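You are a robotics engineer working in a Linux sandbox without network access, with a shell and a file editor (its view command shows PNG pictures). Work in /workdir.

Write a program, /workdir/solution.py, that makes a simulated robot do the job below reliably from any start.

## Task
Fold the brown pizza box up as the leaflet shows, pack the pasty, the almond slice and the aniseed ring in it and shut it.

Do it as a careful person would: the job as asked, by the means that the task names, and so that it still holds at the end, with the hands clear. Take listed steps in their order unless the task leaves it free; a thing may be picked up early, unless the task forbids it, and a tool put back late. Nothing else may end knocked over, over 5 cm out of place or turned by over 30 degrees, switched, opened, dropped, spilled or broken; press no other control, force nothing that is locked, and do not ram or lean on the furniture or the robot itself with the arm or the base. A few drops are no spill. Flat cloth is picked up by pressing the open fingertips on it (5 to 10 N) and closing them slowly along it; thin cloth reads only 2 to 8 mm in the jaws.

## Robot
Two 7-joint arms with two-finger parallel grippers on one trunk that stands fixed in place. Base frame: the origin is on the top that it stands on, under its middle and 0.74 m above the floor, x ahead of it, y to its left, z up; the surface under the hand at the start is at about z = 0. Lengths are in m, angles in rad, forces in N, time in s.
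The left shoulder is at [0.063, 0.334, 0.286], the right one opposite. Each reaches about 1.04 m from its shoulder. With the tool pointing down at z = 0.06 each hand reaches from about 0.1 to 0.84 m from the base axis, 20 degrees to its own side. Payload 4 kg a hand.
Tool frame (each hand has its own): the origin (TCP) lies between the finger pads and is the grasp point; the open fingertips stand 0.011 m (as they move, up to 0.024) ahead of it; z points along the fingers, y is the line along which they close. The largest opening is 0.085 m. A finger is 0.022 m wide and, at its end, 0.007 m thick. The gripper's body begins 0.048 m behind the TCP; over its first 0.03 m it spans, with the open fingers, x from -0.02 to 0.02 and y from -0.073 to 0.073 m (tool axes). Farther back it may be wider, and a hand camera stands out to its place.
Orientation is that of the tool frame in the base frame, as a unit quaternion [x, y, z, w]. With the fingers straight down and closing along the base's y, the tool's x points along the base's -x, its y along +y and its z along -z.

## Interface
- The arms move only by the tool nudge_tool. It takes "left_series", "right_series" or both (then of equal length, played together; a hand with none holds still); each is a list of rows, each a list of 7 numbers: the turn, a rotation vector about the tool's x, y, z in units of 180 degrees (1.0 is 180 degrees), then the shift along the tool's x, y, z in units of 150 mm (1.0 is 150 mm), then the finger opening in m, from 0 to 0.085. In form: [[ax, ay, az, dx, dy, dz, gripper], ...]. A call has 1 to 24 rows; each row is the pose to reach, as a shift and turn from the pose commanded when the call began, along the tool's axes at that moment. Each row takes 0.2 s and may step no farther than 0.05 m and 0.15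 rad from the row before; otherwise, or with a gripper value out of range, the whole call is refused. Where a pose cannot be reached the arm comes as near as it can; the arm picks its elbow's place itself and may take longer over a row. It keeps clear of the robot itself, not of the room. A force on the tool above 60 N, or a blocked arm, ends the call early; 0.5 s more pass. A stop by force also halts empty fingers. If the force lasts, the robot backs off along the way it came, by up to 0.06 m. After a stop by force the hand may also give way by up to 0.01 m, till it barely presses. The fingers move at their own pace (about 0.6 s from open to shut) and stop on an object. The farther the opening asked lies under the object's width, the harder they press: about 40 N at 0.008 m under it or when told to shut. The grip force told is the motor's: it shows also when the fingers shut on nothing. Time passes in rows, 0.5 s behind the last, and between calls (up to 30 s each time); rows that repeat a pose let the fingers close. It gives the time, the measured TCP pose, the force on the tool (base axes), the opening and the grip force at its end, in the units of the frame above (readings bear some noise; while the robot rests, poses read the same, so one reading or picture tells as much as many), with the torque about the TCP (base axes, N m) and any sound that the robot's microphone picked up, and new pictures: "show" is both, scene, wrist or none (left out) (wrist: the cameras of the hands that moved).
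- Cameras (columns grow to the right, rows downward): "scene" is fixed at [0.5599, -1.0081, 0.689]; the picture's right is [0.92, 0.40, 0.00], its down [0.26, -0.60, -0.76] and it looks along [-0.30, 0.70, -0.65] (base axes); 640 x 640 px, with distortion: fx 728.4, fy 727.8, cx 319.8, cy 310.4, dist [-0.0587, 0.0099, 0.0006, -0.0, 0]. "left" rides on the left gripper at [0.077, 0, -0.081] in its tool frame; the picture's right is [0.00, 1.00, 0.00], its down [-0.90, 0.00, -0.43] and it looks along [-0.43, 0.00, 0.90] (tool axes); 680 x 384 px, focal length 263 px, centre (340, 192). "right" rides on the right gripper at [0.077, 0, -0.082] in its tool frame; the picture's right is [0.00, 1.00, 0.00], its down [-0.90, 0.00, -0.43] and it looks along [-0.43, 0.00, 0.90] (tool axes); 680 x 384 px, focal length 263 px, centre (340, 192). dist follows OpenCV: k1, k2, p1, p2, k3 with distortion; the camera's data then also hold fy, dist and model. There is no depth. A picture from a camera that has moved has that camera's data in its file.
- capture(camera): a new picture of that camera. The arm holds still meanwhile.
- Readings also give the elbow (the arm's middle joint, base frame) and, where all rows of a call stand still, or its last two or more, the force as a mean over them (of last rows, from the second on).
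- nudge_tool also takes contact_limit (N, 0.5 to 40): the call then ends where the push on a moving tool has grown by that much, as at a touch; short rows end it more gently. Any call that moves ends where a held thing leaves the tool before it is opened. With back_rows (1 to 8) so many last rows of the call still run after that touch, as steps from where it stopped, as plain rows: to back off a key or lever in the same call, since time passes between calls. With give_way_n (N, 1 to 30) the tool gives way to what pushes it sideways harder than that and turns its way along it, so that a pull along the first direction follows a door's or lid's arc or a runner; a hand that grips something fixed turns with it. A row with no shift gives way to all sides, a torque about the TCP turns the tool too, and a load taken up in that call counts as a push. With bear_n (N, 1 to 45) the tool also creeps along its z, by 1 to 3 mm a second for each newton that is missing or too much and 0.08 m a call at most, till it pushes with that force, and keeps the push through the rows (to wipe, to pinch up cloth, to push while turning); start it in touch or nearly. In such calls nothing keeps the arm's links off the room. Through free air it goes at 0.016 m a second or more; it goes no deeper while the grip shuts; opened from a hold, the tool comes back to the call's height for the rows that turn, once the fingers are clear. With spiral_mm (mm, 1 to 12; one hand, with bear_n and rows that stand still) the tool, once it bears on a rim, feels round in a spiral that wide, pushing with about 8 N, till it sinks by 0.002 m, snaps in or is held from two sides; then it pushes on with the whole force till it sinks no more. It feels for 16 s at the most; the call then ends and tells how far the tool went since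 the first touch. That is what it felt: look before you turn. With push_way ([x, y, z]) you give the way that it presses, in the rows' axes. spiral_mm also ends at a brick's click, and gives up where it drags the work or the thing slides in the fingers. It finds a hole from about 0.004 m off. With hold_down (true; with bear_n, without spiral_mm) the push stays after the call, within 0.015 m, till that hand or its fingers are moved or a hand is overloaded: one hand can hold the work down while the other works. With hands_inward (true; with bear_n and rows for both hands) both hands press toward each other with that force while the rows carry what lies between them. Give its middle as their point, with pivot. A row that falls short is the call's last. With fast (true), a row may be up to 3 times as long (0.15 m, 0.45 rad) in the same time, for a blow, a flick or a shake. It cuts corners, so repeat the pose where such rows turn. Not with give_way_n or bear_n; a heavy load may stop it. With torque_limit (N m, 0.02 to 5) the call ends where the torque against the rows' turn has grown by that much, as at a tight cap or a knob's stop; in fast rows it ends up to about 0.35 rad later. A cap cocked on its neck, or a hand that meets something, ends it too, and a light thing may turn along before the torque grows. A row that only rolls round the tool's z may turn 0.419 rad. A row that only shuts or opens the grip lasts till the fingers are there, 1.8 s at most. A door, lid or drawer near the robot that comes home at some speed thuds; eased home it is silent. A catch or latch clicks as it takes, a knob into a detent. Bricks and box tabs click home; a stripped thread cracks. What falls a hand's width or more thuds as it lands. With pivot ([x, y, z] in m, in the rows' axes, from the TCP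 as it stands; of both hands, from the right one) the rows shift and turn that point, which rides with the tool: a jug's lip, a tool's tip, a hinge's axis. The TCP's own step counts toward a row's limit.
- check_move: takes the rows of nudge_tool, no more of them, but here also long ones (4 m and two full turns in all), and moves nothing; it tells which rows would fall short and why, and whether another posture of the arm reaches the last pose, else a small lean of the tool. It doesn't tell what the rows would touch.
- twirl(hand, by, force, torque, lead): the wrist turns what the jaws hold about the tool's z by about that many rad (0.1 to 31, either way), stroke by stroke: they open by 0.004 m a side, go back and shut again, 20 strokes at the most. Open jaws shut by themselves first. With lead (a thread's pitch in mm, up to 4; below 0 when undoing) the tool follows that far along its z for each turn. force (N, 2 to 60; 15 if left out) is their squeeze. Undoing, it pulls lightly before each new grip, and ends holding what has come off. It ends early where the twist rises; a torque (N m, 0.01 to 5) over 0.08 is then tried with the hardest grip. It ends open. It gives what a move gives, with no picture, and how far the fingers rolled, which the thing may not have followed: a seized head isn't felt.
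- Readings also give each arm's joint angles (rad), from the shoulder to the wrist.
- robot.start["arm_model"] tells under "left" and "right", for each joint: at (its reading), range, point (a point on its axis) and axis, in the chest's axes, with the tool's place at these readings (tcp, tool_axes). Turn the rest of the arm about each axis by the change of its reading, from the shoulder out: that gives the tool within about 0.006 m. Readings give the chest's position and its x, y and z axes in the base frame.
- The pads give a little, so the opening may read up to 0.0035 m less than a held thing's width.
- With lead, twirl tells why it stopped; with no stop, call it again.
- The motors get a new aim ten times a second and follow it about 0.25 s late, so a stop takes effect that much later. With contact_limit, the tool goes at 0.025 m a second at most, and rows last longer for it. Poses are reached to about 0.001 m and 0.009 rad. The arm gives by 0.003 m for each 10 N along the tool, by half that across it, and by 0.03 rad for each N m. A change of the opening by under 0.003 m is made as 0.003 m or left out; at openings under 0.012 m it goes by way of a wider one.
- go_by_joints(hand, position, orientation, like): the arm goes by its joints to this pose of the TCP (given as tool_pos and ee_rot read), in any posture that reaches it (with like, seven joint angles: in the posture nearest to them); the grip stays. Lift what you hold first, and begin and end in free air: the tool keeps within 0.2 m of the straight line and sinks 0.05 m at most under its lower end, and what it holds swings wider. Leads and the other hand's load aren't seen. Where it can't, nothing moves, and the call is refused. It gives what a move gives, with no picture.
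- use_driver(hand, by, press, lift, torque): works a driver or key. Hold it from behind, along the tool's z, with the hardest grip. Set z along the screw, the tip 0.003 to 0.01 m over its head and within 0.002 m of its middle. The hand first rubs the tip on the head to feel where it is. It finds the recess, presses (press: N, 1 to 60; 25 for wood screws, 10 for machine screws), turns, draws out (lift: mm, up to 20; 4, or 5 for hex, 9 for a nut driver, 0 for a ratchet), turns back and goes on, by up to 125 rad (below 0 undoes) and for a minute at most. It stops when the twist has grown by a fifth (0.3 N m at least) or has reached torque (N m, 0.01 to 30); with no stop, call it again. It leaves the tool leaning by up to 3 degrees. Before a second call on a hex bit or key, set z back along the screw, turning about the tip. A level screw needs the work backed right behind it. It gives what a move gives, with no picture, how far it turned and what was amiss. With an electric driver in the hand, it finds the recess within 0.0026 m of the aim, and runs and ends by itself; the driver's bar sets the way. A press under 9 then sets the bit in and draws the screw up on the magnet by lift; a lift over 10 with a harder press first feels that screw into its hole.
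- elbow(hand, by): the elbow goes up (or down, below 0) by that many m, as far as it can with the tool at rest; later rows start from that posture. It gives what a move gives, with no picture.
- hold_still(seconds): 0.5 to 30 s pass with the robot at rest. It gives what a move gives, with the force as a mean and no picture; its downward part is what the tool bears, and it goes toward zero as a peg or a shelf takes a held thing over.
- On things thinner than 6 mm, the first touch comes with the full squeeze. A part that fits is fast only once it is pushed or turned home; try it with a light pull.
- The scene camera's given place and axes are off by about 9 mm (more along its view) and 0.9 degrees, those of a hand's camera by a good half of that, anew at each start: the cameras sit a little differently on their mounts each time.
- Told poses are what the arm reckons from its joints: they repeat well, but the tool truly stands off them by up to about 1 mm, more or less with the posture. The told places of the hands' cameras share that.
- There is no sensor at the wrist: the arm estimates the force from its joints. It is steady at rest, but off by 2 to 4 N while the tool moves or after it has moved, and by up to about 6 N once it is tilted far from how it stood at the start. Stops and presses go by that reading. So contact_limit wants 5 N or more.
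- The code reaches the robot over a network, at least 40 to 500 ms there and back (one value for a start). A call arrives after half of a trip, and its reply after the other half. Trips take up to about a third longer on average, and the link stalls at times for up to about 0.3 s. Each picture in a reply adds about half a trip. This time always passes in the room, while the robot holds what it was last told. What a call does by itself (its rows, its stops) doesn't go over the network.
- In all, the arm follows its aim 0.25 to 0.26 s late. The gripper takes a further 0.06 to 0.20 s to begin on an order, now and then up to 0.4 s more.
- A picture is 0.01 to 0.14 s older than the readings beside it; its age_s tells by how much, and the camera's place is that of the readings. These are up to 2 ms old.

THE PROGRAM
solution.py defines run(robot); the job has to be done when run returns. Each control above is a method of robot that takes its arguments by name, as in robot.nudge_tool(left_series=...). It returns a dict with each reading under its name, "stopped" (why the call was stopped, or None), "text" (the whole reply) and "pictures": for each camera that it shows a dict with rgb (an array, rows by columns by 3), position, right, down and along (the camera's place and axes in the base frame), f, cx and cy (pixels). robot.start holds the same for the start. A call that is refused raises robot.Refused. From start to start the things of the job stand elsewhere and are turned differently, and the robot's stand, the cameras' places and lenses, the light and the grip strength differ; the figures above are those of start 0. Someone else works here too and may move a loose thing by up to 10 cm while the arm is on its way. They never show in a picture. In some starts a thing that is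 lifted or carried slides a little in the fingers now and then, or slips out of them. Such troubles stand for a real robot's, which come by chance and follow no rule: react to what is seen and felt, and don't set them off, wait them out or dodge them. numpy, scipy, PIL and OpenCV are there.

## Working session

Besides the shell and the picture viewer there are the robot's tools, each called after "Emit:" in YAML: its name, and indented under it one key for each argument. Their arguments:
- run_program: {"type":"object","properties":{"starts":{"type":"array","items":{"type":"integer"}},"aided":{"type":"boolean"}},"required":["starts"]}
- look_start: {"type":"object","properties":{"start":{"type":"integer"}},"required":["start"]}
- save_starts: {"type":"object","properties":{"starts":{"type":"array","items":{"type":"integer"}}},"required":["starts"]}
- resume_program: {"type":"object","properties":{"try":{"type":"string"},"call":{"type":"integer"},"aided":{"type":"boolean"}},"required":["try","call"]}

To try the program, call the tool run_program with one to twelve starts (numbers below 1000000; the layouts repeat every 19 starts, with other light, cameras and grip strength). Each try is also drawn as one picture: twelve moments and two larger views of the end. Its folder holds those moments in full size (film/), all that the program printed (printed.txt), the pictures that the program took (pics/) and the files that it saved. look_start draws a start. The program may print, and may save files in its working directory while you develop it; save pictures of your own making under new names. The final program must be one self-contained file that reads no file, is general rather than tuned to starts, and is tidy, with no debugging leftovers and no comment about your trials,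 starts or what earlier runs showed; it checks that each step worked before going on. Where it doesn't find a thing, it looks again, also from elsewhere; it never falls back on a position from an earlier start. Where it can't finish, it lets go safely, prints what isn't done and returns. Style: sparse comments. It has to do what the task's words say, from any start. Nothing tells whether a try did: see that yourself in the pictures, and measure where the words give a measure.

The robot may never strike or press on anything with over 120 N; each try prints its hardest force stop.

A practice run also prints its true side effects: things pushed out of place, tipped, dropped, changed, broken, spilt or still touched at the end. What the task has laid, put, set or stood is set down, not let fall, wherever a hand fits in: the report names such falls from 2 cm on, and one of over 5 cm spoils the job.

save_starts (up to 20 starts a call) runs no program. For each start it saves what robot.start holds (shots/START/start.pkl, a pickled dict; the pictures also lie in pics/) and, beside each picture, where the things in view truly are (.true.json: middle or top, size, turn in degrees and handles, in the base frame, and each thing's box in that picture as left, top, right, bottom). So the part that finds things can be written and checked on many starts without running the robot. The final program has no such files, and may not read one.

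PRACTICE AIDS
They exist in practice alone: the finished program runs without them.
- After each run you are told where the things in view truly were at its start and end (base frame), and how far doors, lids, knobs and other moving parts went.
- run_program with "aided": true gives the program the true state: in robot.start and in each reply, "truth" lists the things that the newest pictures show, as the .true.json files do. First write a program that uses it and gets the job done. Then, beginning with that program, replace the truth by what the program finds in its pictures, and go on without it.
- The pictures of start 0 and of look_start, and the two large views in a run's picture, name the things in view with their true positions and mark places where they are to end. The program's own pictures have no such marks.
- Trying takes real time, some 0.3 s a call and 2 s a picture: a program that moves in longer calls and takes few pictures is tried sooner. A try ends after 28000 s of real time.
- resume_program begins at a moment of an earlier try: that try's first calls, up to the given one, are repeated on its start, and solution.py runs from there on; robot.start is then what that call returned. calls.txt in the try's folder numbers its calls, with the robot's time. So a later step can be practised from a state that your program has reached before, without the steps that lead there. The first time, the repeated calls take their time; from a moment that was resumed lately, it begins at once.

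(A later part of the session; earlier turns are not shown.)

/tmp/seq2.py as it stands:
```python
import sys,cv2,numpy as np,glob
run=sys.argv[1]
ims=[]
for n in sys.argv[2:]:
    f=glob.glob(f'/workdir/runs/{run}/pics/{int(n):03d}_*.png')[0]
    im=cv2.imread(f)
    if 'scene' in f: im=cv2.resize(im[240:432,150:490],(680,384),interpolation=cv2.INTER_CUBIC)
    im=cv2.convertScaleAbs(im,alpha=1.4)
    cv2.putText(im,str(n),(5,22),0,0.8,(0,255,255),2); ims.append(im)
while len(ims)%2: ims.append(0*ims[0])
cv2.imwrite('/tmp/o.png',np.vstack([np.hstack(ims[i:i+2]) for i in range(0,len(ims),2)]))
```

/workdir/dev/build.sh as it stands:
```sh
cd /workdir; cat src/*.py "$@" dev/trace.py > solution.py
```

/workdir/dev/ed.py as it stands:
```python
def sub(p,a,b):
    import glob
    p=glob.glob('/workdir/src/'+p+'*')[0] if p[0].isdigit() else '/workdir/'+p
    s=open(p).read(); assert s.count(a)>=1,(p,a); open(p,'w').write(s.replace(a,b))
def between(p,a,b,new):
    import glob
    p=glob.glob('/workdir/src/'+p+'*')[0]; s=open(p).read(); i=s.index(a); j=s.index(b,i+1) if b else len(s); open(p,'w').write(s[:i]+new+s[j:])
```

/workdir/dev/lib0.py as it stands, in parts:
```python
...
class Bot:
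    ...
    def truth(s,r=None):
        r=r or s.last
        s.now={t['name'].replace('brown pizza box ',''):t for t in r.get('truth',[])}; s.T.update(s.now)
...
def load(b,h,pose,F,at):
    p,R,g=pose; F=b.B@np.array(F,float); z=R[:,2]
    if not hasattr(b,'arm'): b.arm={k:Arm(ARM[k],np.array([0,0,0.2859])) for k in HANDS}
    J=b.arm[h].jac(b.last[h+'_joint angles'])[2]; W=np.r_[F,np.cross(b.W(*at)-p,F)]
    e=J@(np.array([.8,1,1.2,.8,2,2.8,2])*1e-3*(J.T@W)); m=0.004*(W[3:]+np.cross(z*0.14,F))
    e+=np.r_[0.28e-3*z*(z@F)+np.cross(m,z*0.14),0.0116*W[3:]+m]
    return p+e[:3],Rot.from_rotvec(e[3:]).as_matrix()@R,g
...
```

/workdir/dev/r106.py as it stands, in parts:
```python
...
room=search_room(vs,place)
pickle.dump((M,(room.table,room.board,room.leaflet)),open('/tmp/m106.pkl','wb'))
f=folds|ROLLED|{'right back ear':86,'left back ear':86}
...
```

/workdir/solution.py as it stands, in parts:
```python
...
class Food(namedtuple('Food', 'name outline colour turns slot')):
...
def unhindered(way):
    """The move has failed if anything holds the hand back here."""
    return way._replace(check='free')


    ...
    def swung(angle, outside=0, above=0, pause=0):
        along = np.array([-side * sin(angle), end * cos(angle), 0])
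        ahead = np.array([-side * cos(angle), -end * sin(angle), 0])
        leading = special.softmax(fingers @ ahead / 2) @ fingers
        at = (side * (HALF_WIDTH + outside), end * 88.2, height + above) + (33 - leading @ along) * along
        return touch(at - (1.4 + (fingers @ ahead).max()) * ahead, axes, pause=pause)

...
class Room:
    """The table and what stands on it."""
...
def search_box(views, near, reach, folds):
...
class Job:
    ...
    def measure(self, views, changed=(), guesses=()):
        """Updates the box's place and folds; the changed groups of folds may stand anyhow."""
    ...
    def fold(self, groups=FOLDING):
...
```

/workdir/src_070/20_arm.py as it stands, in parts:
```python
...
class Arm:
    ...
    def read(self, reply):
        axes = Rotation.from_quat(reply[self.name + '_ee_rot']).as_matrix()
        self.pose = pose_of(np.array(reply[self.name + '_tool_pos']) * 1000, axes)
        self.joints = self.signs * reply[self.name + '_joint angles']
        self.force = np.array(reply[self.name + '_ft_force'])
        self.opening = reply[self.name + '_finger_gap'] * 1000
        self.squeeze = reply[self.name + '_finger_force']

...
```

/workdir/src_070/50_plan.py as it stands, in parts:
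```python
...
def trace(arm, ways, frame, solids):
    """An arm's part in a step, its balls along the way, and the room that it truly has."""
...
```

View /tmp/o.png

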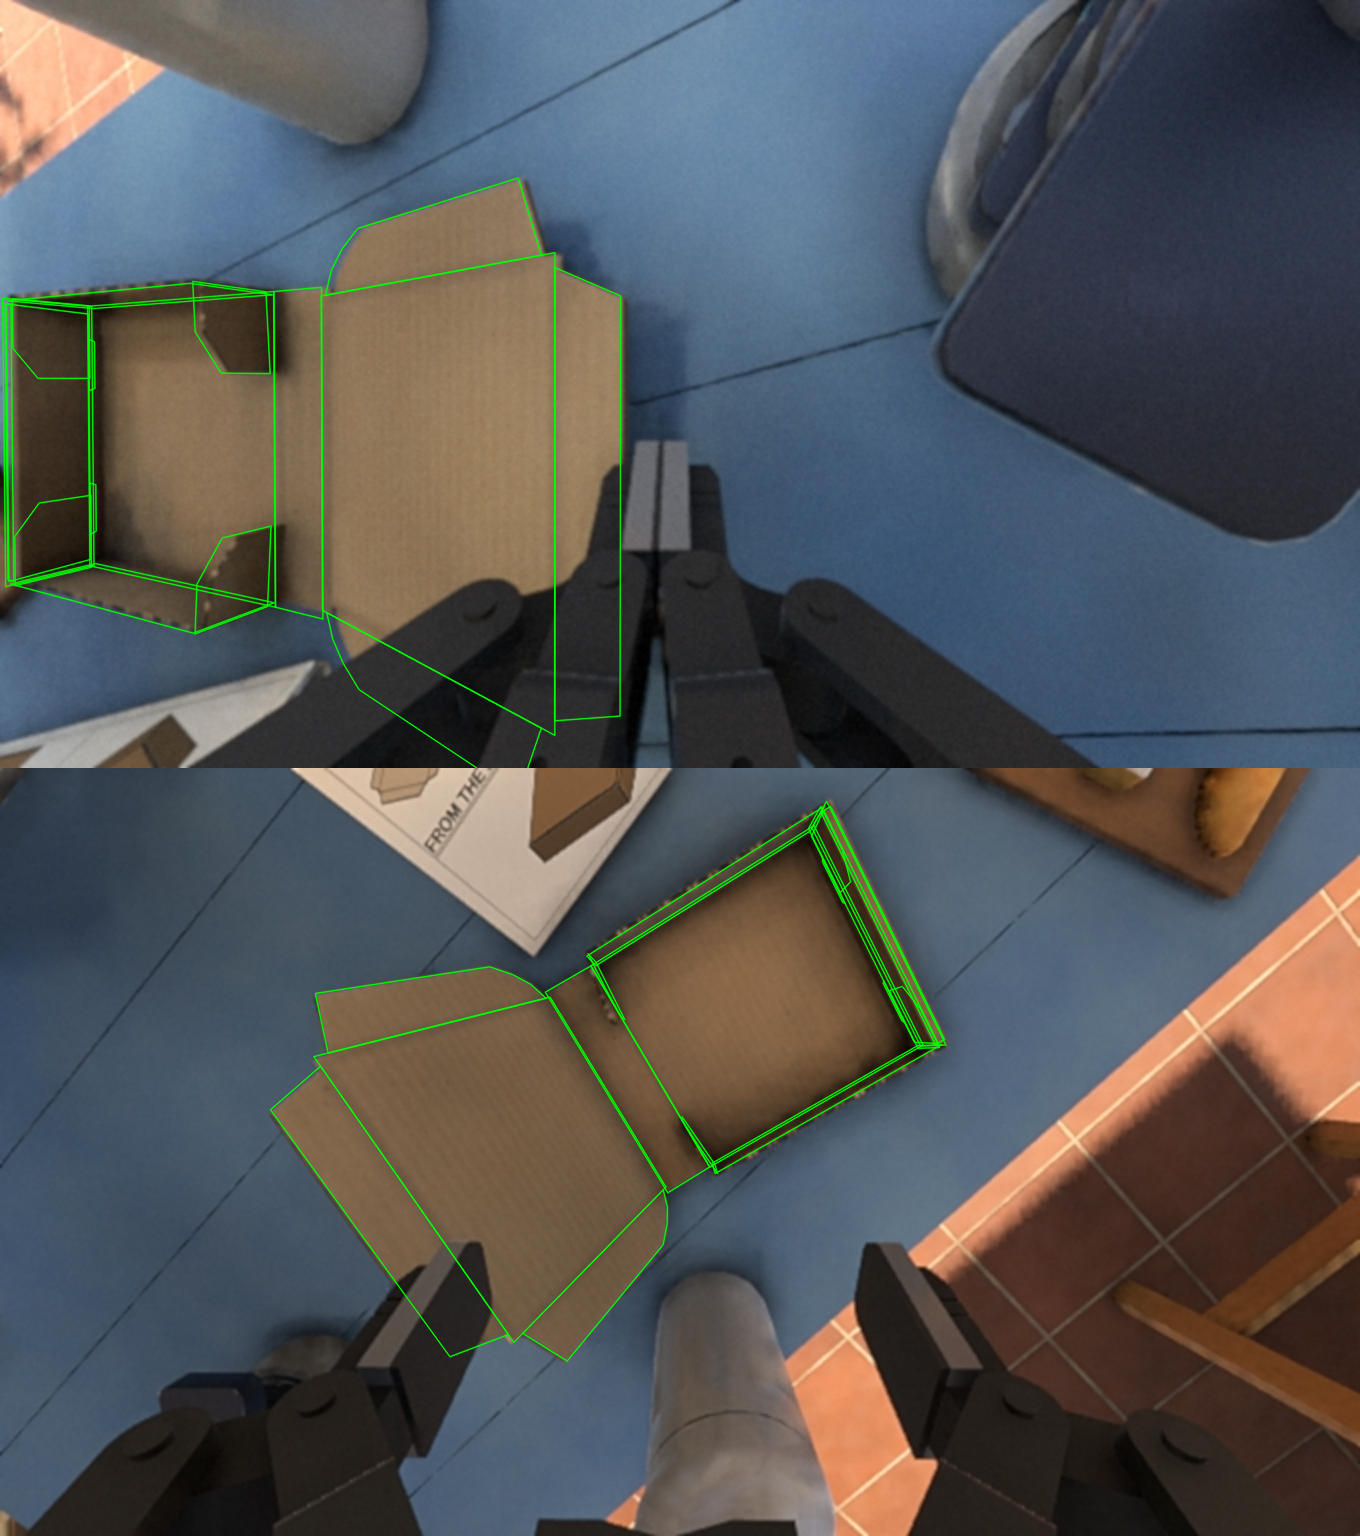

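```bash
cd /workdir && cat > dev/ears.py <<'E'
import pickle,glob,sys,numpy as np
for d in sorted(glob.glob('/workdir/runs/'+sys.argv[1])):
    try: log,snaps=pickle.load(open(d+'/log.pkl','rb'))
    except Exception: continue
    tr=open(d+'/trace.txt').read().split('\n')
    ns=[int(l.split()[0][1:]) for l in tr if 'STEP fold up the back wall' in l]
    if not ns: continue
    def last(name,n):
        v=[l['truth'][name]['now'] for l in log if l['n']<=n and name in l['truth']]
        return round(v[-1],1) if v else None
    fr=[int(l.split()[0][1:]) for l in tr if 'STEP fold up the front wall' in l][0]
    print(d[14:],'after tuck',[last(s+' back ear',fr) for s in('right','left')],'before wall',[last(s+' back ear',ns[0]+10) for s in('right','left')],'after',[last(s+' back ear',ns[0]+22) for s in('right','left')],'sides',[last(s+' side',ns[0]+10) for s in('right','left')],'bw',last('back wall',ns[0]+20),len(ns))
E
timeout 100 python dev/ears.py '0[56][1457]_*'; grep -n "def ear_tucks" -B22 -A14 src/40_moves.py
```

```text
054_start10 after tuck [82.9, 83.2] before wall [82.7, 83.1] after [84.2, 84.3] sides [90.1, 90.0] bw 35.2 2
054_start11 after tuck [84.0, 86.7] before wall [83.9, 86.6] after [84.2, 86.7] sides [90.1, 90.2] bw 32.7 2
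054_start12 after tuck [85.7, 85.1] before wall [85.7, 85.0] after [85.8, 85.1] sides [89.9, 90.0] bw 34.6 2
054_start13 after tuck [83.7, 83.2] before wall [83.6, 83.1] after [85.1, 84.7] sides [90.3, 90.0] bw 37.8 2
054_start16 after tuck [83.7, 85.2] before wall [83.6, 85.1] after [84.8, 85.4] sides [90.0, 90.3] bw 37.0 2
054_start2 after tuck [84.5, 85.4] before wall [84.4, 85.3] after [84.8, 85.4] sides [90.0, 90.0] bw 37.4 2
054_start5 after tuck [84.0, 85.4] before wall [83.9, 85.3] after [84.2, 85.4] sides [90.0, 90.0] bw 33.4 2
054_start6 after tuck [83.6, 83.7] before wall [83.6, 83.6] after [84.7, 84.7] sides [90.0, 90.0] bw 36.5 2
054_start7 after tuck [83.8, 82.7] before wall [83.7, 82.6] after [84.0, 82.7] sides [89.4, 88.8] bw 34.6 2
054_start8 after tuck [85.6, 84.5] before wall [85.5, 84.5] after [85.7, 85.0] sides [90.2, 90.0] bw 38.5 2
054_start9 after tuck [83.6, 86.0] before wall [83.5, 85.9] after [84.6, 86.1] sides [90.1, 90.2] bw 35.3 2
055_start10 after tuck [82.8, 83.8] before wall [82.8, 83.7] after [84.2, 84.5] sides [90.3, 90.1] bw 34.3 1
055_start14 after tuck [83.2, 86.4] before wall [83.1, 86.3] after [84.8, 86.4] sides [90.0, 90.0] bw 38.7 2
055_start15 after tuck [84.0, 83.0] before wall [83.7, 82.7] after [85.0, 84.5] sides [90.3, 90.4] bw 36.5 2
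055_start17 after tuck [82.9, 84.9] before wall [82.8, 84.9] after [83.6, 84.9] sides [90.0, 90.4] bw 31.9 2
055_start18 after tuck [85.2, 84.0] before wall [85.1, 83.9] after [85.2, 85.2] sides [90.0, 90.3] bw 38.0 2
055_start19 after tuck [82.4, 85.5] before wall [82.3, 85.4] after [84.3, 85.5] sides [90.4, 90.3] bw 36.0 2
055_start2 after tuck [84.4, 85.2] before wall [84.3, 85.1] after [84.8, 85.3] sides [90.1, 90.0] bw 36.5 2
055_start20 after tuck [82.5, 82.4] before wall [82.4, 82.3] after [84.0, 83.7] sides [90.3, 89.9] bw 34.3 2
055_start22 after tuck [81.3, 84.6] before wall [81.2, 84.5] after [83.7, 84.9] sides [90.1, 90.1] bw 36.5 2
055_start23 after tuck [83.8, 85.8] before wall [83.7, 85.8] after [84.9, 85.9] sides [90.0, 90.0] bw 38.3 2
055_start7 after tuck [84.1, 83.5] before wall [84.0, 83.4] after [84.2, 84.2] sides [90.0, 90.0] bw 33.4 2
055_start9 after tuck [83.4, 85.3] before wall [83.3, 85.2] after [83.8, 85.3] sides [90.0, 90.0] bw 31.6 2
057_start10 after tuck [81.7, 83.8] before wall [81.6, 83.7] after [83.5, 84.5] sides [90.2, 90.1] bw 34.7 2
057_start17 after tuck [84.4, 84.4] before wall [84.3, 84.4] after [84.5, 84.5] sides [90.0, 90.0] bw 35.0 2
057_start22 after tuck [84.2, 84.7] before wall [84.1, 84.5] after [85.0, 84.9] sides [90.2, 90.2] bw 36.1 2
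057_start24 after tuck [83.8, 84.6] before wall [83.7, 84.5] after [84.7, 84.9] sides [90.0, 90.1] bw 36.6 2
057_start25 after tuck [85.8, 84.8] before wall [85.7, 84.6] after [85.9, 84.8] sides [89.9, 89.9] bw 36.5 2
057_start28 after tuck [82.3, 82.5] before wall [82.3, 82.4] after [83.3, 83.4] sides [90.0, 90.0] bw 32.0 2
057_start29 after tuck [81.4, 84.0] before wall [81.3, 83.8] after [83.3, 84.7] sides [90.1, 90.2] bw 34.6 2
057_start31 after tuck [85.5, 85.3] before wall [85.4, 85.2] after [85.5, 85.3] sides [89.9, 90.0] bw 33.1 2
057_start32 after tuck [83.2, 81.4] before wall [83.2, 81.3] after [84.5, 83.6] sides [90.0, 90.0] bw 36.6 2
057_start35 after tuck [84.8, 84.6] before wall [84.8, 84.5] after [84.9, 84.8] sides [90.0, 90.0] bw 33.7 2
057_start36 after tuck [82.6, 85.4] before wall [82.5, 85.3] after [83.8, 85.5] sides [90.0, 90.0] bw 34.3 2
061_start38 after tuck [83.2, 90.5] before wall [83.1, 90.4] after [84.9, 90.4] sides [90.0, 90.0] bw 39.3 2
061_start39 after tuck [83.9, 85.8] before wall [83.8, 85.7] after [84.8, 85.8] sides [90.0, 90.0] bw 36.9 2
061_start40 after tuck [83.6, 84.0] before wall [83.5, 83.9] after [84.9, 85.0] sides [90.1, 90.2] bw 37.4 2
061_start41 after tuck [85.2, 84.7] before wall [85.1, 84.6] after [85.2, 84.8] sides [90.0, 90.0] bw 36.9 2
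061_start42 after tuck [85.8, 84.8] before wall [85.7, 84.7] after [85.9, 85.0] sides [90.2, 90.2] bw 36.7 2
061_start45 after tuck [81.7, 83.4] before wall [81.6, 83.3] after [83.7, 84.5] sides [90.0, 90.0] bw 35.8 2
061_start46 after tuck [84.2, 84.2] before wall [84.1, 84.0] after [85.0, 84.9] sides [90.1, 89.9] bw 38.2 2
061_start49 after tuck [83.7, 84.3] before wall [83.6, 84.2] after [85.4, 85.7] sides [90.7, 90.8] bw 38.5 2
061_start52 after tuck [84.0, 86.6] before wall [83.9, 86.5] after [84.8, 86.6] sides [90.0, 90.0] bw 37.2 2
061_start54 after tuck [84.1, 85.1] before wall [84.0, 85.0] after [84.1, 85.3] sides [89.9, 89.9] bw 32.0 2
061_start56 after tuck [84.6, 83.3] before wall [84.5, 83.2] after [85.0, 84.8] sides [90.1, 90.0] bw 37.9 2
065_start62 after tuck [82.7, 84.2] before wall [82.6, 84.1] after [84.7, 85.1] sides [90.1, 90.1] bw 38.8 2
065_start63 after tuck [84.4, 86.1] before wall [84.3, 86.0] after [84.7, 86.2] sides [90.0, 90.0] bw 36.8 2
065_start66 after tuck [83.0, 84.3] before wall [83.0, 84.2] after [83.5, 84.4] sides [90.0, 90.0] bw 31.4 2
065_start67 after tuck [82.8, 84.3] before wall [82.8, 84.2] after [84.0, 84.4] sides [90.2, 90.0] bw 33.7 2
065_start69 after tuck [85.3, 85.3] before wall [85.2, 85.2] after [85.3, 85.3] sides [90.0, 90.0] bw 36.4 2
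065_start70 after tuck [86.0, 81.0] before wall [85.9, 80.9] after [86.1, 84.0] sides [90.0, 90.5] bw 38.6 2
065_start72 after tuck [83.1, 83.2] before wall [83.0, 83.1] after [84.6, 84.7] sides [90.0, 90.0] bw 37.6 2
065_start73 after tuck [84.9, 84.7] before wall [84.9, 84.6] after [85.0, 84.9] sides [90.0, 90.0] bw 36.9 2
065_start74 after tuck [82.8, 86.6] before wall [82.8, 86.6] after [84.3, 86.6] sides [90.0, 90.0] bw 35.9 2
065_start91 after tuck [84.0, 84.3] before wall [83.9, 84.2] after [84.8, 84.8] sides [90.0, 90.0] bw 37.1 2
065_start92 after tuck [86.2, 85.3] before wall [86.2, 85.2] after [86.4, 85.4] sides [89.9, 90.1] bw 34.5 2
065_start93 after tuck [83.8, 87.4] before wall [83.8, 87.3] after [84.3, 87.4] sides [90.0, 90.0] bw 33.8 2
110-    return [Move(crease(name, width, along, roll, lean, *bend), EASY - 0.7 * abs(lean))
111-            for lean in (0, 12, -12, 24, -24) for along in spots for roll in (90, -90)]
112-
113-
114-def tuck_ear(side, end, axes):
115-    """The shut fingers swing an ear of an upright side inward."""
116-    fingers = np.array([(x, y, -z) for z in range(0, 36, 5) for x in (-11, 11)
117-                        for y in np.array([-1, 1]) * min(12, 7 + z / 2)]) @ axes.T
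118-    height = 10 - fingers[:, 2].min()
119-    fingers = fingers[fingers[:, 2] + height < 36]
120-
121-    def swung(angle, outside=0, above=0, pause=0):
122-        along = np.array([-side * sin(angle), end * cos(angle), 0])
123-        ahead = np.array([-side * cos(angle), -end * sin(angle), 0])
124-        leading = special.softmax(fingers @ ahead / 2) @ fingers
125-        at = (side * (HALF_WIDTH + outside), end * 88.2, height + above) + (33 - leading @ along) * along
126-        return touch(at - (1.4 + (fingers @ ahead).max()) * ahead, axes, pause=pause)
127-
128-    return [swung(0, 36, 50), swung(0, 36), *map(swung, range(0, 150, 21)), unhindered(swung(150)),
129-            swung(150, pause=4.5), swung(110), swung(80), swung(70, 0, 50)]
130-
131-
132:def ear_tucks(side, end):
133-    """An ear that is pushed at its top digs in below, so the wrist had better not lead."""
134-    leans = [(0, 0)] + [(tilt, toward) for tilt in (12, 25) for toward in range(0, 360, 45)]
135-    return [Move(tuck_ear(side, end, down(roll, tilt, toward)),
136-                 EASY - 0.25 * tilt - 9 * (tilt * ray(toward) @ (2 * side, end) < 0))
137-            for tilt, toward in leans for roll in (90, -90, 0, 180)]
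138-
139-
140-def front_point(wall, roll, length):
141-    """A point on the outside of the inner wall, as distance to the front and height."""
142-    rim = min(max(roll / 2, roll - 11), np.interp(roll, [150, 180], [97, 90]))
143-    return ((HALF_DEPTH, 1.4) + WALL * ray(wall) + RIM * ray(wall + rim)
144-            + length * ray(wall + roll) + 1.4 * ray(wall + roll - 90))
145-
146-
```

```bash
cd /workdir && python /tmp/seq2.py 070_start106 58 97 108 116 117 122; sed -n 85,125p runs/070_start106/calls.txt | awk '{printf "%s:%s:%s  ", $1,$2,substr($4,1,1)} END{print ""}'; sed -n 1,60p src/20_arm.py | grep -n "def __init__" -A32
```

```text
85:231.6:g  86:231.6:c  87:231.8:c  88:231.9:c  89:234.3:n  90:234.3:c  91:234.5:c  92:236.2:n  93:239.4:n  94:244.9:n  95:246.0:n  96:248.4:n  97:248.5:c  98:248.6:c  99:248.7:c  100:253.5:g  101:256.6:g  102:257.9:n  103:258.0:c  104:258.1:c  105:261.1:n  106:264.6:g  107:268.1:g  108:268.2:c  109:268.3:c  110:268.4:c  111:270.9:n  112:270.9:c  113:271.0:c  114:272.7:n  115:275.9:n  116:281.3:n  117:282.6:n  118:284.9:n  119:285.0:c  120:285.1:c  121:285.2:c  122:289.7:g  123:291.8:g  124:294.7:g  125:297.2:g  
13:    def __init__(self, name, start):
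14-        points = (np.array(start['arm_model'][name]['point']) + start['chest position']) * 1000
15-        self.name = name
16-        self.shoulder = np.array([*points[0, :2], points[1, 2]])
17-        self.signs = np.array(JOINT_SIGNS[name])
18-        self.read(start)
19-        self.aim, self.gap = self.pose, min(self.opening, 85)
20-        heading = np.degrees(np.arctan2(*(self.pose[:2, 3] - self.shoulder[:2])[::-1]))
21-        self.rests = self.posture(np.array([
22-            pose_of((*self.shoulder[:2] + out * ray(heading + aside), height), down(heading + aside))
23-            for aside in (0, 20, -20, 40, -40, 65, -65, 90, -90) for out, height in ((330, 370), (240, 480))]))[0]
24-
25-    def read(self, reply):
26-        axes = Rotation.from_quat(reply[self.name + '_ee_rot']).as_matrix()
27-        self.pose = pose_of(np.array(reply[self.name + '_tool_pos']) * 1000, axes)
28-        self.joints = self.signs * reply[self.name + '_joint angles']
29-        self.force = np.array(reply[self.name + '_ft_force'])
30-        self.opening = reply[self.name + '_finger_gap'] * 1000
31-        self.squeeze = reply[self.name + '_finger_force']
32-
33-    def links(self, joints):
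34-        """Elbow, wrist, tool pose and joint axes."""
35-        frames, frame = [], np.eye(3)
36-        for i in range(7):
37-            frame = frame @ turn((Z, Y)[i % 2], np.degrees(joints[..., i]))
38-            frames.append(frame)
39-        elbow = self.shoulder + UPPER_ARM * frames[1][..., 2]
40-        wrist = elbow + FOREARM * frames[3][..., 2]
41-        tool = pose_of(wrist + HAND * frame[..., 2], frame * [-1, -1, 1])
42-        return elbow, wrist, tool, [f[..., 2 - i % 2] for i, f in enumerate(frames)]
43-
44-    def posture(self, pose, like=None):
45-        """Elbow-up joints for a pose, and the room that they leave."""
```

View /tmp/o.png

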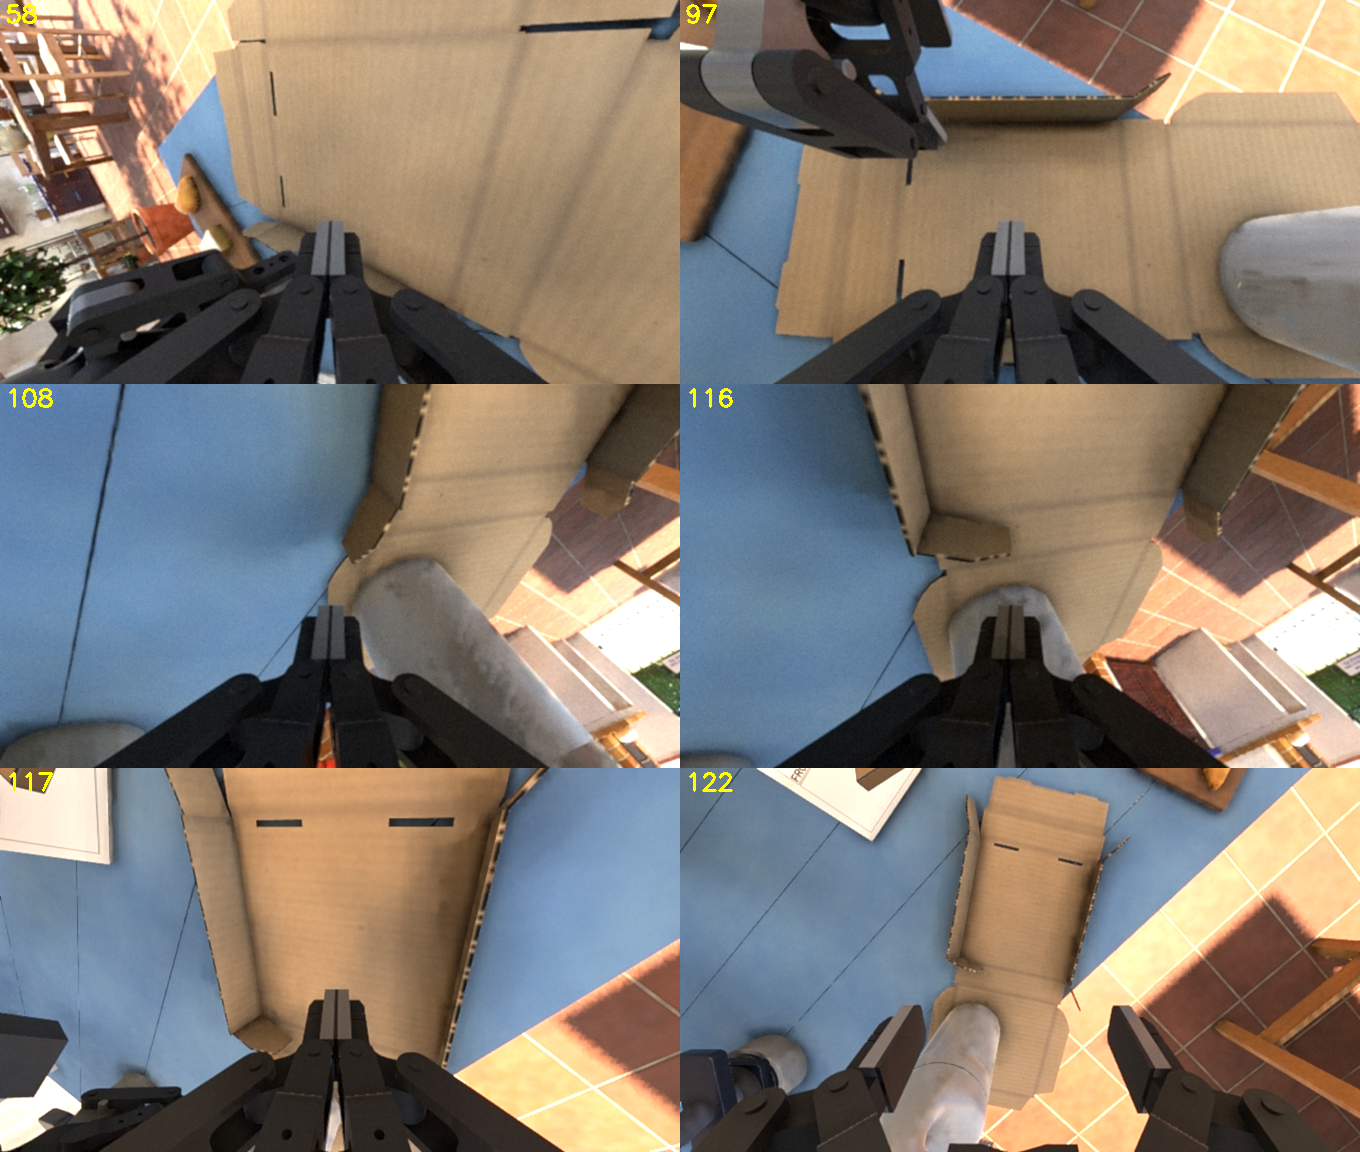

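```bash
cd /workdir && python - <<'E'
exec(open('/workdir/dev/ed.py').read())
sub('40','''    """The shut fingers swing an ear of an upright side inward."""''','''    """The shut fingers swing an ear inward; a back ear farther, as it would wedge the back wall if it stood out."""''')
sub('40','''    return [swung(0, 36, 50), swung(0, 36), *map(swung, range(0, 150, 21)), unhindered(swung(150)),
            swung(150, pause=4.5), swung(110), swung(80), swung(70, 0, 50)]''','''    return [swung(0, 36, 50), swung(0, 36), *map(swung, range(0, 150, 21)), unhindered(swung(150)),
            swung(161 if end > 0 else 150, pause=4.5), swung(110), swung(80), swung(70, 0, 50)]''')
import pickle,json,numpy as np
M,room=pickle.load(open('/tmp/m106.pkl','rb'))
st=pickle.load(open('/workdir/shots/11/start.pkl','rb'))
J=lambda x: json.loads(json.dumps(x,default=lambda o:o.tolist()))
open('/workdir/dev/x10.py','w').write(f'''
_S={J(dict(M=M,room=room,model=st['arm_model'],chest=st['chest position']))!r}
def run(robot):
    robot.start=dict({{'chest position':_S['chest']}}|robot.hold_still(seconds=0.5),arm_model=_S['model'])
    job=Job(robot); job.room=Room(*map(np.array,_S['room'])); job.rig.mounts.update({{k:np.array(v) for k,v in _S['M'].items()}})
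    for a in job.arms: a.gap=0
    job.folds|={{'right side':84,'left side':90}}|{{f'{{s}} {{e}} ear':-35 for s in ('left','right') for e in ('front','back')}}
    views=job.rig.views(); job.place=search_box(views,np.array([250,-420,70.]),(100,100,40),job.folds)
    job.measure(views,[('right side',),('left side',)])
    for side in (1,-1):
        job.fold([[partial(fold_ear,side,1)]])
        print({{k:round(t['now'],1) for k,t in robot.truth.items() if 'ear' in k or k.endswith(' side')}})
''')
E
sh dev/build.sh dev/x10.py && python -m py_compile solution.py; tail -12 dev/trace.py
```

```text
            way=moved(w[-1],frame); al=way.force/norm(way.force); r.robot.lines[-1]+=f" [{((arm.pose@np.linalg.inv(way.pose)@[*way.at,1])[:3]-way.at)@al:.1f} {-arm.force@al:.0f}N]"
Rig.play=_p
_nt=Rig.note
def _n(r,reply):
    _nt(r,reply); r.robot.log[-1]['aims']={a.name:(a.aim,a.gap) for a in r.arms}; return reply
Rig.note=_n
_run=run
def run(robot):
    spy=_Spy(robot); _SPY.append(spy)
    try: _run(spy)
    except Exception: spy.say(_tb.format_exc()[-700:])
    _pk.dump((spy.log,spy.snaps),open('log.pkl','wb'))
```

Emit:
resume_program:
  try: "070_start106"
  call: 85
  aided: true

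```text
start 106: the program ran to its end; ended at 281 s after 36 calls; force stops 0; side effects: none; picture: runs/071_start106/film.png
truly, at the start (base frame, m): brown pizza box middle [0.263, -0.429, 0.002], turned 18.0 degrees; pasty middle [0.458, -0.672, 0.023], turned -24.0 degrees; brown pizza box inside top [0.263, -0.427, 0.003], turned 18.0 degrees; almond slice middle [0.492, -0.596, 0.023], turned -24.0 degrees; aniseed ring middle [0.526, -0.518, 0.022], turned -24.0 degrees; baking board middle [0.492, -0.596, 0.006], turned -24.0 degrees; brown pizza box right front ear middle [0.397, -0.503, 0.002], turned to 0.0 degrees (shut 90.0, open 0.0); brown pizza box inner wall middle [0.31, -0.577, 0.002], turned to 0.0 degrees (shut 90.0, open 0.0); brown pizza box wall top middle [0.303, -0.556, 0.002], turned to 0.0 degrees (shut 90.0, open 0.0); brown pizza box leaflet middle [0.573, -0.255, 0.133], turned -39.0 degrees; brown pizza box front wall middle [0.296, -0.534, 0.002], turned to -0.0 degrees (shut 90.0, open 0.0); brown pizza box right side middle [0.364, -0.397, 0.002], turned to 0.0 degrees (shut 90.0, open 0.0); brown pizza box left front ear middle [0.196, -0.567, 0.002], turned to 0.0 degrees (shut 90.0, open 0.0); brown pizza box left side middle [0.162, -0.46, 0.002], turned to 0.0 degrees (shut 90.0, open 0.0); brown pizza box right lid wing middle [0.289, -0.191, 0.002], turned to 0.0 degrees (shut 90.0, open 0.0); brown pizza box right back ear middle [0.33, -0.292, 0.002], turned to 0.0 degrees (shut 90.0, open 0.0)
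truly, at the end (base frame, m): brown pizza box middle [0.25, -0.416, 0.002], turned 77.0 degrees; pasty middle [0.458, -0.672, 0.023], turned -24.0 degrees; brown pizza box inside top [0.248, -0.416, 0.003], turned 77.0 degrees; almond slice middle [0.492, -0.596, 0.023], turned -24.0 degrees; aniseed ring middle [0.526, -0.518, 0.022], turned -24.0 degrees; brown pizza box left back ear middle [0.15, -0.462, 0.022], turned to 91.9 degrees (shut 90.0, open 0.0); brown pizza box right side middle [0.27, -0.329, 0.021], turned to 81.6 degrees (shut 90.0, open 0.0); brown pizza box back wall middle [0.142, -0.392, 0.002], turned to 0.0 degrees (shut 90.0, open 0.0); brown pizza box right back ear middle [0.178, -0.33, 0.023], turned to 86.9 degrees (shut 90.0, open 0.0); brown pizza box left side middle [0.231, -0.502, 0.021], turned to 85.3 degrees (shut 90.0, open 0.0); brown pizza box left lid wing middle [0.015, -0.462, 0.002], turned to 0.3 degrees (shut 90.0, open 0.0); brown pizza box front wall middle [0.358, -0.44, 0.002], turned to 0.2 degrees (shut 90.0, open 0.0); brown pizza box lid middle [0.039, -0.369, 0.002], turned to -0.0 degrees (shut 90.0, open 0.0); brown pizza box right front ear middle [0.379, -0.345, 0.019], turned to -21.5 degrees (shut 90.0, open 0.0); brown pizza box wall top middle [0.38, -0.445, 0.002], turned to -0.0 degrees (shut 90.0, open 0.0); brown pizza box left front ear middle [0.332, -0.539, 0.019], turned to -36.1 degrees (shut 90.0, open 0.0)
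truly, parts that move: brown pizza box right front ear turns from 90 (shut) to 0 (open) degrees: 0 at the start, -41.2 to 0 on the way, -21.5 at the end; brown pizza box inner wall turns from 90 (shut) to 0 (open) degrees: 0 at the start, 0 to 0 on the way, -0 at the end; brown pizza box wall top turns from 90 (shut) to 0 (open) degrees: 0 at the start, 0 to 0 on the way, -0 at the end; brown pizza box front wall turns from 90 (shut) to 0 (open) degrees: -0 at the start, -0 to 0.2 on the way, 0.2 at the end; brown pizza box right side turns from 90 (shut) to 0 (open) degrees: 0 at the start, 0 to 149.7 on the way, 81.6 at the end; brown pizza box left front ear turns from 90 (shut) to 0 (open) degrees: 0 at the start, -67 to 0.1 on the way, -36.1 at the end; brown pizza box left side turns from 90 (shut) to 0 (open) degrees: 0 at the start, 0 to 157 on the way, 85.3 at the end; brown pizza box right lid wing turns from 90 (shut) to 0 (open) degrees: 0 at the start, 0 to 0 on the way, 0 at the end
{'right back ear': 86.9, 'left side': 92.4, 'right side': 81.6, 'left back ear': -36.1, 'left front ear': -36.1, 'right front ear': -21.5}
{'right back ear': 86.9, 'left side': 85.3, 'right side': 81.6, 'left back ear': 91.9, 'left front ear': -36.1, 'right front ear': -21.5}
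```

```bash
cd /workdir && cat src/*.py > solution.py; cat runs/071_start106/trace.txt | cut -c1-200; cat > dev/sides.py <<'E'
import pickle,glob,sys,numpy as np
for d in sorted(glob.glob('/workdir/runs/'+sys.argv[1])):
    try: log,snaps=pickle.load(open(d+'/log.pkl','rb'))
    except Exception: continue
    tr=open(d+'/trace.txt').read().split('\n')
    def at(p): return [int(l.split()[0][1:]) for l in tr if 'STEP' in l and p in l][0]
    def last(name,n):
        v=[l['truth'][name]['now'] for l in log if l['n']<=n and name in l['truth']]
        return round(v[-1]) if v else None
    print(d[14:],*[[last(s+' side',at(p)) for p in('back ear','front ear','up the front wall')]+[last(s+' front ear',at('up the front wall'))] for s in('right','left')],[l.split()[-1] for l in tr if 'STEP' in l and ' ear' in l])
E
timeout 100 python dev/sides.py '06[15]_*'
```

```text
#4 233s STEP turn in the right back ear l:at[133. 127.] tilt25@-45 cam-93 r:at[-25.   0.] tilt20@180 cam-90 f3
#20 256s     True [ 248.9 -415.9   77.7] err[0.4 0.6 0. ] rbe=86
#20 256s STEP turn in the left back ear r:at[-133.  127.] tilt25@-135 cam-87 l:at[25.  0.] tilt20@-0 cam-90 f5
#36 280s     True [ 251.  -417.7   78. ] err[ 1.  -1.7  0.7] lbe=86(92)
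061_start38 [90, 89, 88, 82] [93, 85, 88, 84] ['f2', 'f0', 'f2', 'f1']
061_start39 [90, 89, 87, 82] [93, 86, 87, 83] ['f2', 'f3', 'f2', 'f2']
061_start40 [93, 88, 86, 84] [92, 92, 87, 84] ['f1', 'f4', 'f1', 'f2']
061_start41 [90, 86, 87, 84] [93, 88, 88, 84] ['f2', 'f5', 'f1', 'f2']
061_start42 [93, 88, 86, 82] [90, 86, 86, 85] ['f4', 'f4', 'f1', 'f3']
061_start45 [90, 87, 90, 84] [93, 93, 87, 83] ['f2', 'f3', 'f3', 'f1']
061_start46 [93, 87, 86, 82] [92, 92, 88, 84] ['f1', 'f2', 'f1', 'f2']
061_start49 [90, 87, 85, 82] [92, 87, 86, 82] ['f3', 'f2', 'f2', 'f0']
061_start52 [90, 89, 91, 83] [93, 86, 87, 84] ['f2', 'f3', 'f2', 'f2']
061_start53 [93, 88, 88, 85] [92, 92, 88, 84] ['f2', 'f3', 'f3', 'f3']
061_start54 [93, 90, 90, 83] [90, 87, 87, 85] ['f1', 'f1', 'f2', 'f2']
061_start56 [93, 88, 90, 83] [93, 93, 88, 84] ['f2', 'f3', 'f1', 'f2']
065_start62 [93, 88, 86, 82] [93, 83, 87, 85] ['f3', 'f3', 'f2', 'f3']
065_start63 [93, 86, 87, 84] [93, 93, 88, 84] ['f3', 'f2', 'f2', 'f3']
065_start66 [90, 88, 89, 84] [93, 89, 87, 85] ['f3', 'f1', 'f2', 'f1']
065_start67 [90, 88, 88, 84] [93, 88, 87, 84] ['f1', 'f2', 'f4', 'f1']
065_start69 [93, 90, 88, 84] [90, 88, 87, 84] ['f3', 'f3', 'f3', 'f3']
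065_start70 [90, 88, 87, 84] [93, 88, 86, 82] ['f1', 'f2', 'f2', 'f3']
065_start72 [93, 87, 87, 85] [93, 93, 88, 84] ['f2', 'f2', 'f2', 'f2']
065_start73 [93, 89, 90, 84] [90, 88, 87, 84] ['f1', 'f1', 'f2', 'f2']
065_start74 [90, 87, 90, 84] [93, 93, 87, 85] ['f2', 'f2', 'f6', 'f5']
065_start91 [93, 88, 87, 83] [92, 92, 88, 84] ['f0', 'f3', 'f3', 'f4']
065_start92 [93, 89, 90, 84] [90, 88, 87, 85] ['f3', 'f2', 'f2', 'f5']
065_start93 [90, 87, 90, 82] [94, 94, 88, 85] ['f2', 'f2', 'f2', 'f0']
```

```bash
cd /workdir && python - <<'E'
exec(open('/workdir/dev/ed.py').read())
sub('40','161 if end','160 if end')
E
cat src/*.py > solution.py
cat > dev/ends.py <<'E'
import sys,cv2,numpy as np,glob
ims=[]
for d in sorted(glob.glob('/workdir/runs/'+sys.argv[1])):
    F=sorted(glob.glob(d+'/pics/*.png'),key=lambda f:int(f.split('/')[-1].split('_')[0]))
    # the last hand picture in which much crust-coloured stuff shows
    best=None
    for f in F[::-1][:24]:
        if 'scene' in f: continue
        im=cv2.imread(f); h=cv2.cvtColor(im,cv2.COLOR_BGR2HSV)
        k=F[::-1].index(f)
        if k in map(int,sys.argv[2:]):
            im=cv2.resize(cv2.convertScaleAbs(im,alpha=1.3),(400,226),interpolation=cv2.INTER_AREA); cv2.putText(im,d[-3:]+' '+f.split('/')[-1][:5],(3,16),0,.55,(0,255,255),2); ims.append(im)
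while len(ims)%4: ims.append(0*ims[0])
cv2.imwrite('/tmp/o.png',np.vstack([np.hstack(ims[i:i+4]) for i in range(0,len(ims),4)]))
E
python dev/ends.py '070_*' 10 11
```

```text
(no output)
```

View /tmp/o.png

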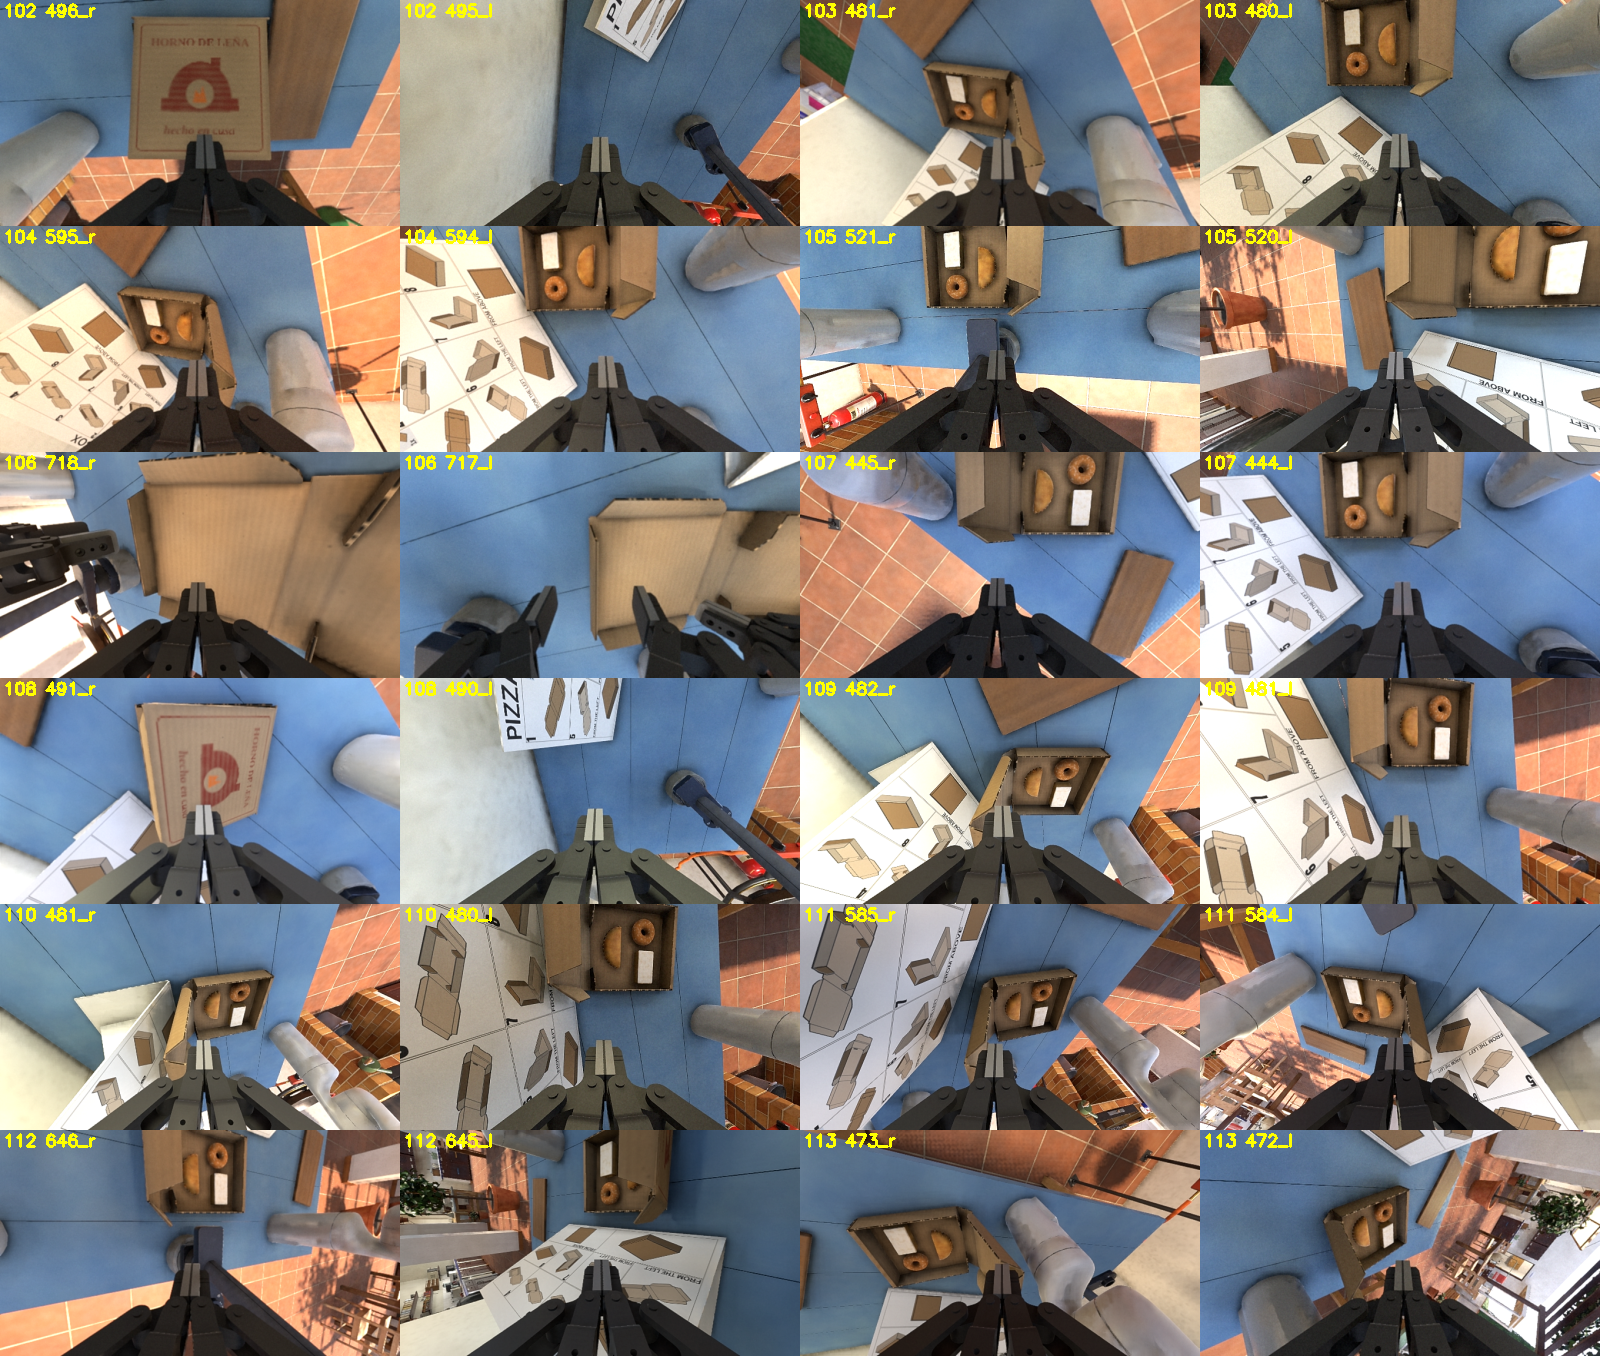

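```bash
cd /workdir && for s in 102 108; do tail -42 runs/070_start$s/calls.txt | awk '{printf "%s:%s ", $2,substr($4,1,1)} END{print ""}'; done; cat > dev/ends2.py <<'E'
import sys,cv2,numpy as np,glob
ims=[]
def add(d,f):
    im=cv2.resize(cv2.convertScaleAbs(cv2.imread(f),alpha=1.3),(400,226),interpolation=cv2.INTER_AREA); cv2.putText(im,d[-3:]+' '+f.split('/')[-1][:5],(3,16),0,.55,(0,255,255),2); ims.append(im)
def brown(f):
    im=np.float32(cv2.imread(f))[60:300,200:480]+6; w=(im[...,2]-im[...,0])/(im[...,2]+im[...,0]); return (w>.15).mean()
for d in sorted(glob.glob('/workdir/runs/'+sys.argv[1])):
    F=sorted(glob.glob(d+'/pics/*.png'),key=lambda f:int(f.split('/')[-1].split('_')[0]))
    for a in sys.argv[2:]:
        if a.split(':')[0]==d[-3:]: add(d,F[-1-int(a.split(':')[1])])
    add(d,max(F[-3:-1],key=brown))
while len(ims)%4: ims.append(0*ims[0])
cv2.imwrite('/tmp/o.png',np.vstack([np.hstack(ims[i:i+4]) for i in range(0,len(ims),4)]))
E
python dev/ends2.py '070_*' 102:15 102:16 108:15 108:16
```

```text
1118.9:n 1120.3:n 1124.6:n 1126.1:n 1127.3:n 1128.8:n 1131.3:g 1132.5:n 1132.9:c 1136.3:n 1140.1:g 1144.0:g 1144.4:c 1145.0:c 1145.5:c 1152.7:n 1154.4:n 1154.8:c 1155.4:c 1155.9:c 1164.2:g 1167.1:g 1167.5:c 1168.0:c 1168.6:c 1171.0:n 1171.3:c 1171.9:c 1172.5:c 1175.0:g 1177.0:g 1177.4:c 1177.9:c 1178.5:c 1185.5:n 1191.1:n 1191.5:c 1192.0:c 1192.6:c 1196.3:n 1197.4:g 1201.7:g 
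981.1:n 982.2:n 986.2:n 987.3:n 988.5:n 988.7:c 989.0:c 989.3:c 993.6:g 994.9:n 999.6:g 999.7:c 1000.0:c 1000.3:c 1007.2:n 1008.7:n 1008.9:c 1009.1:c 1009.4:c 1017.8:g 1019.4:g 1021.6:g 1021.8:c 1022.0:c 1022.3:c 1024.3:n 1024.4:c 1024.7:c 1025.0:c 1027.3:g 1032.7:g 1032.8:c 1033.1:c 1033.4:c 1039.8:n 1045.3:n 1045.5:c 1045.7:c 1046.0:c 1049.6:n 1050.5:g 1053.3:g 
```

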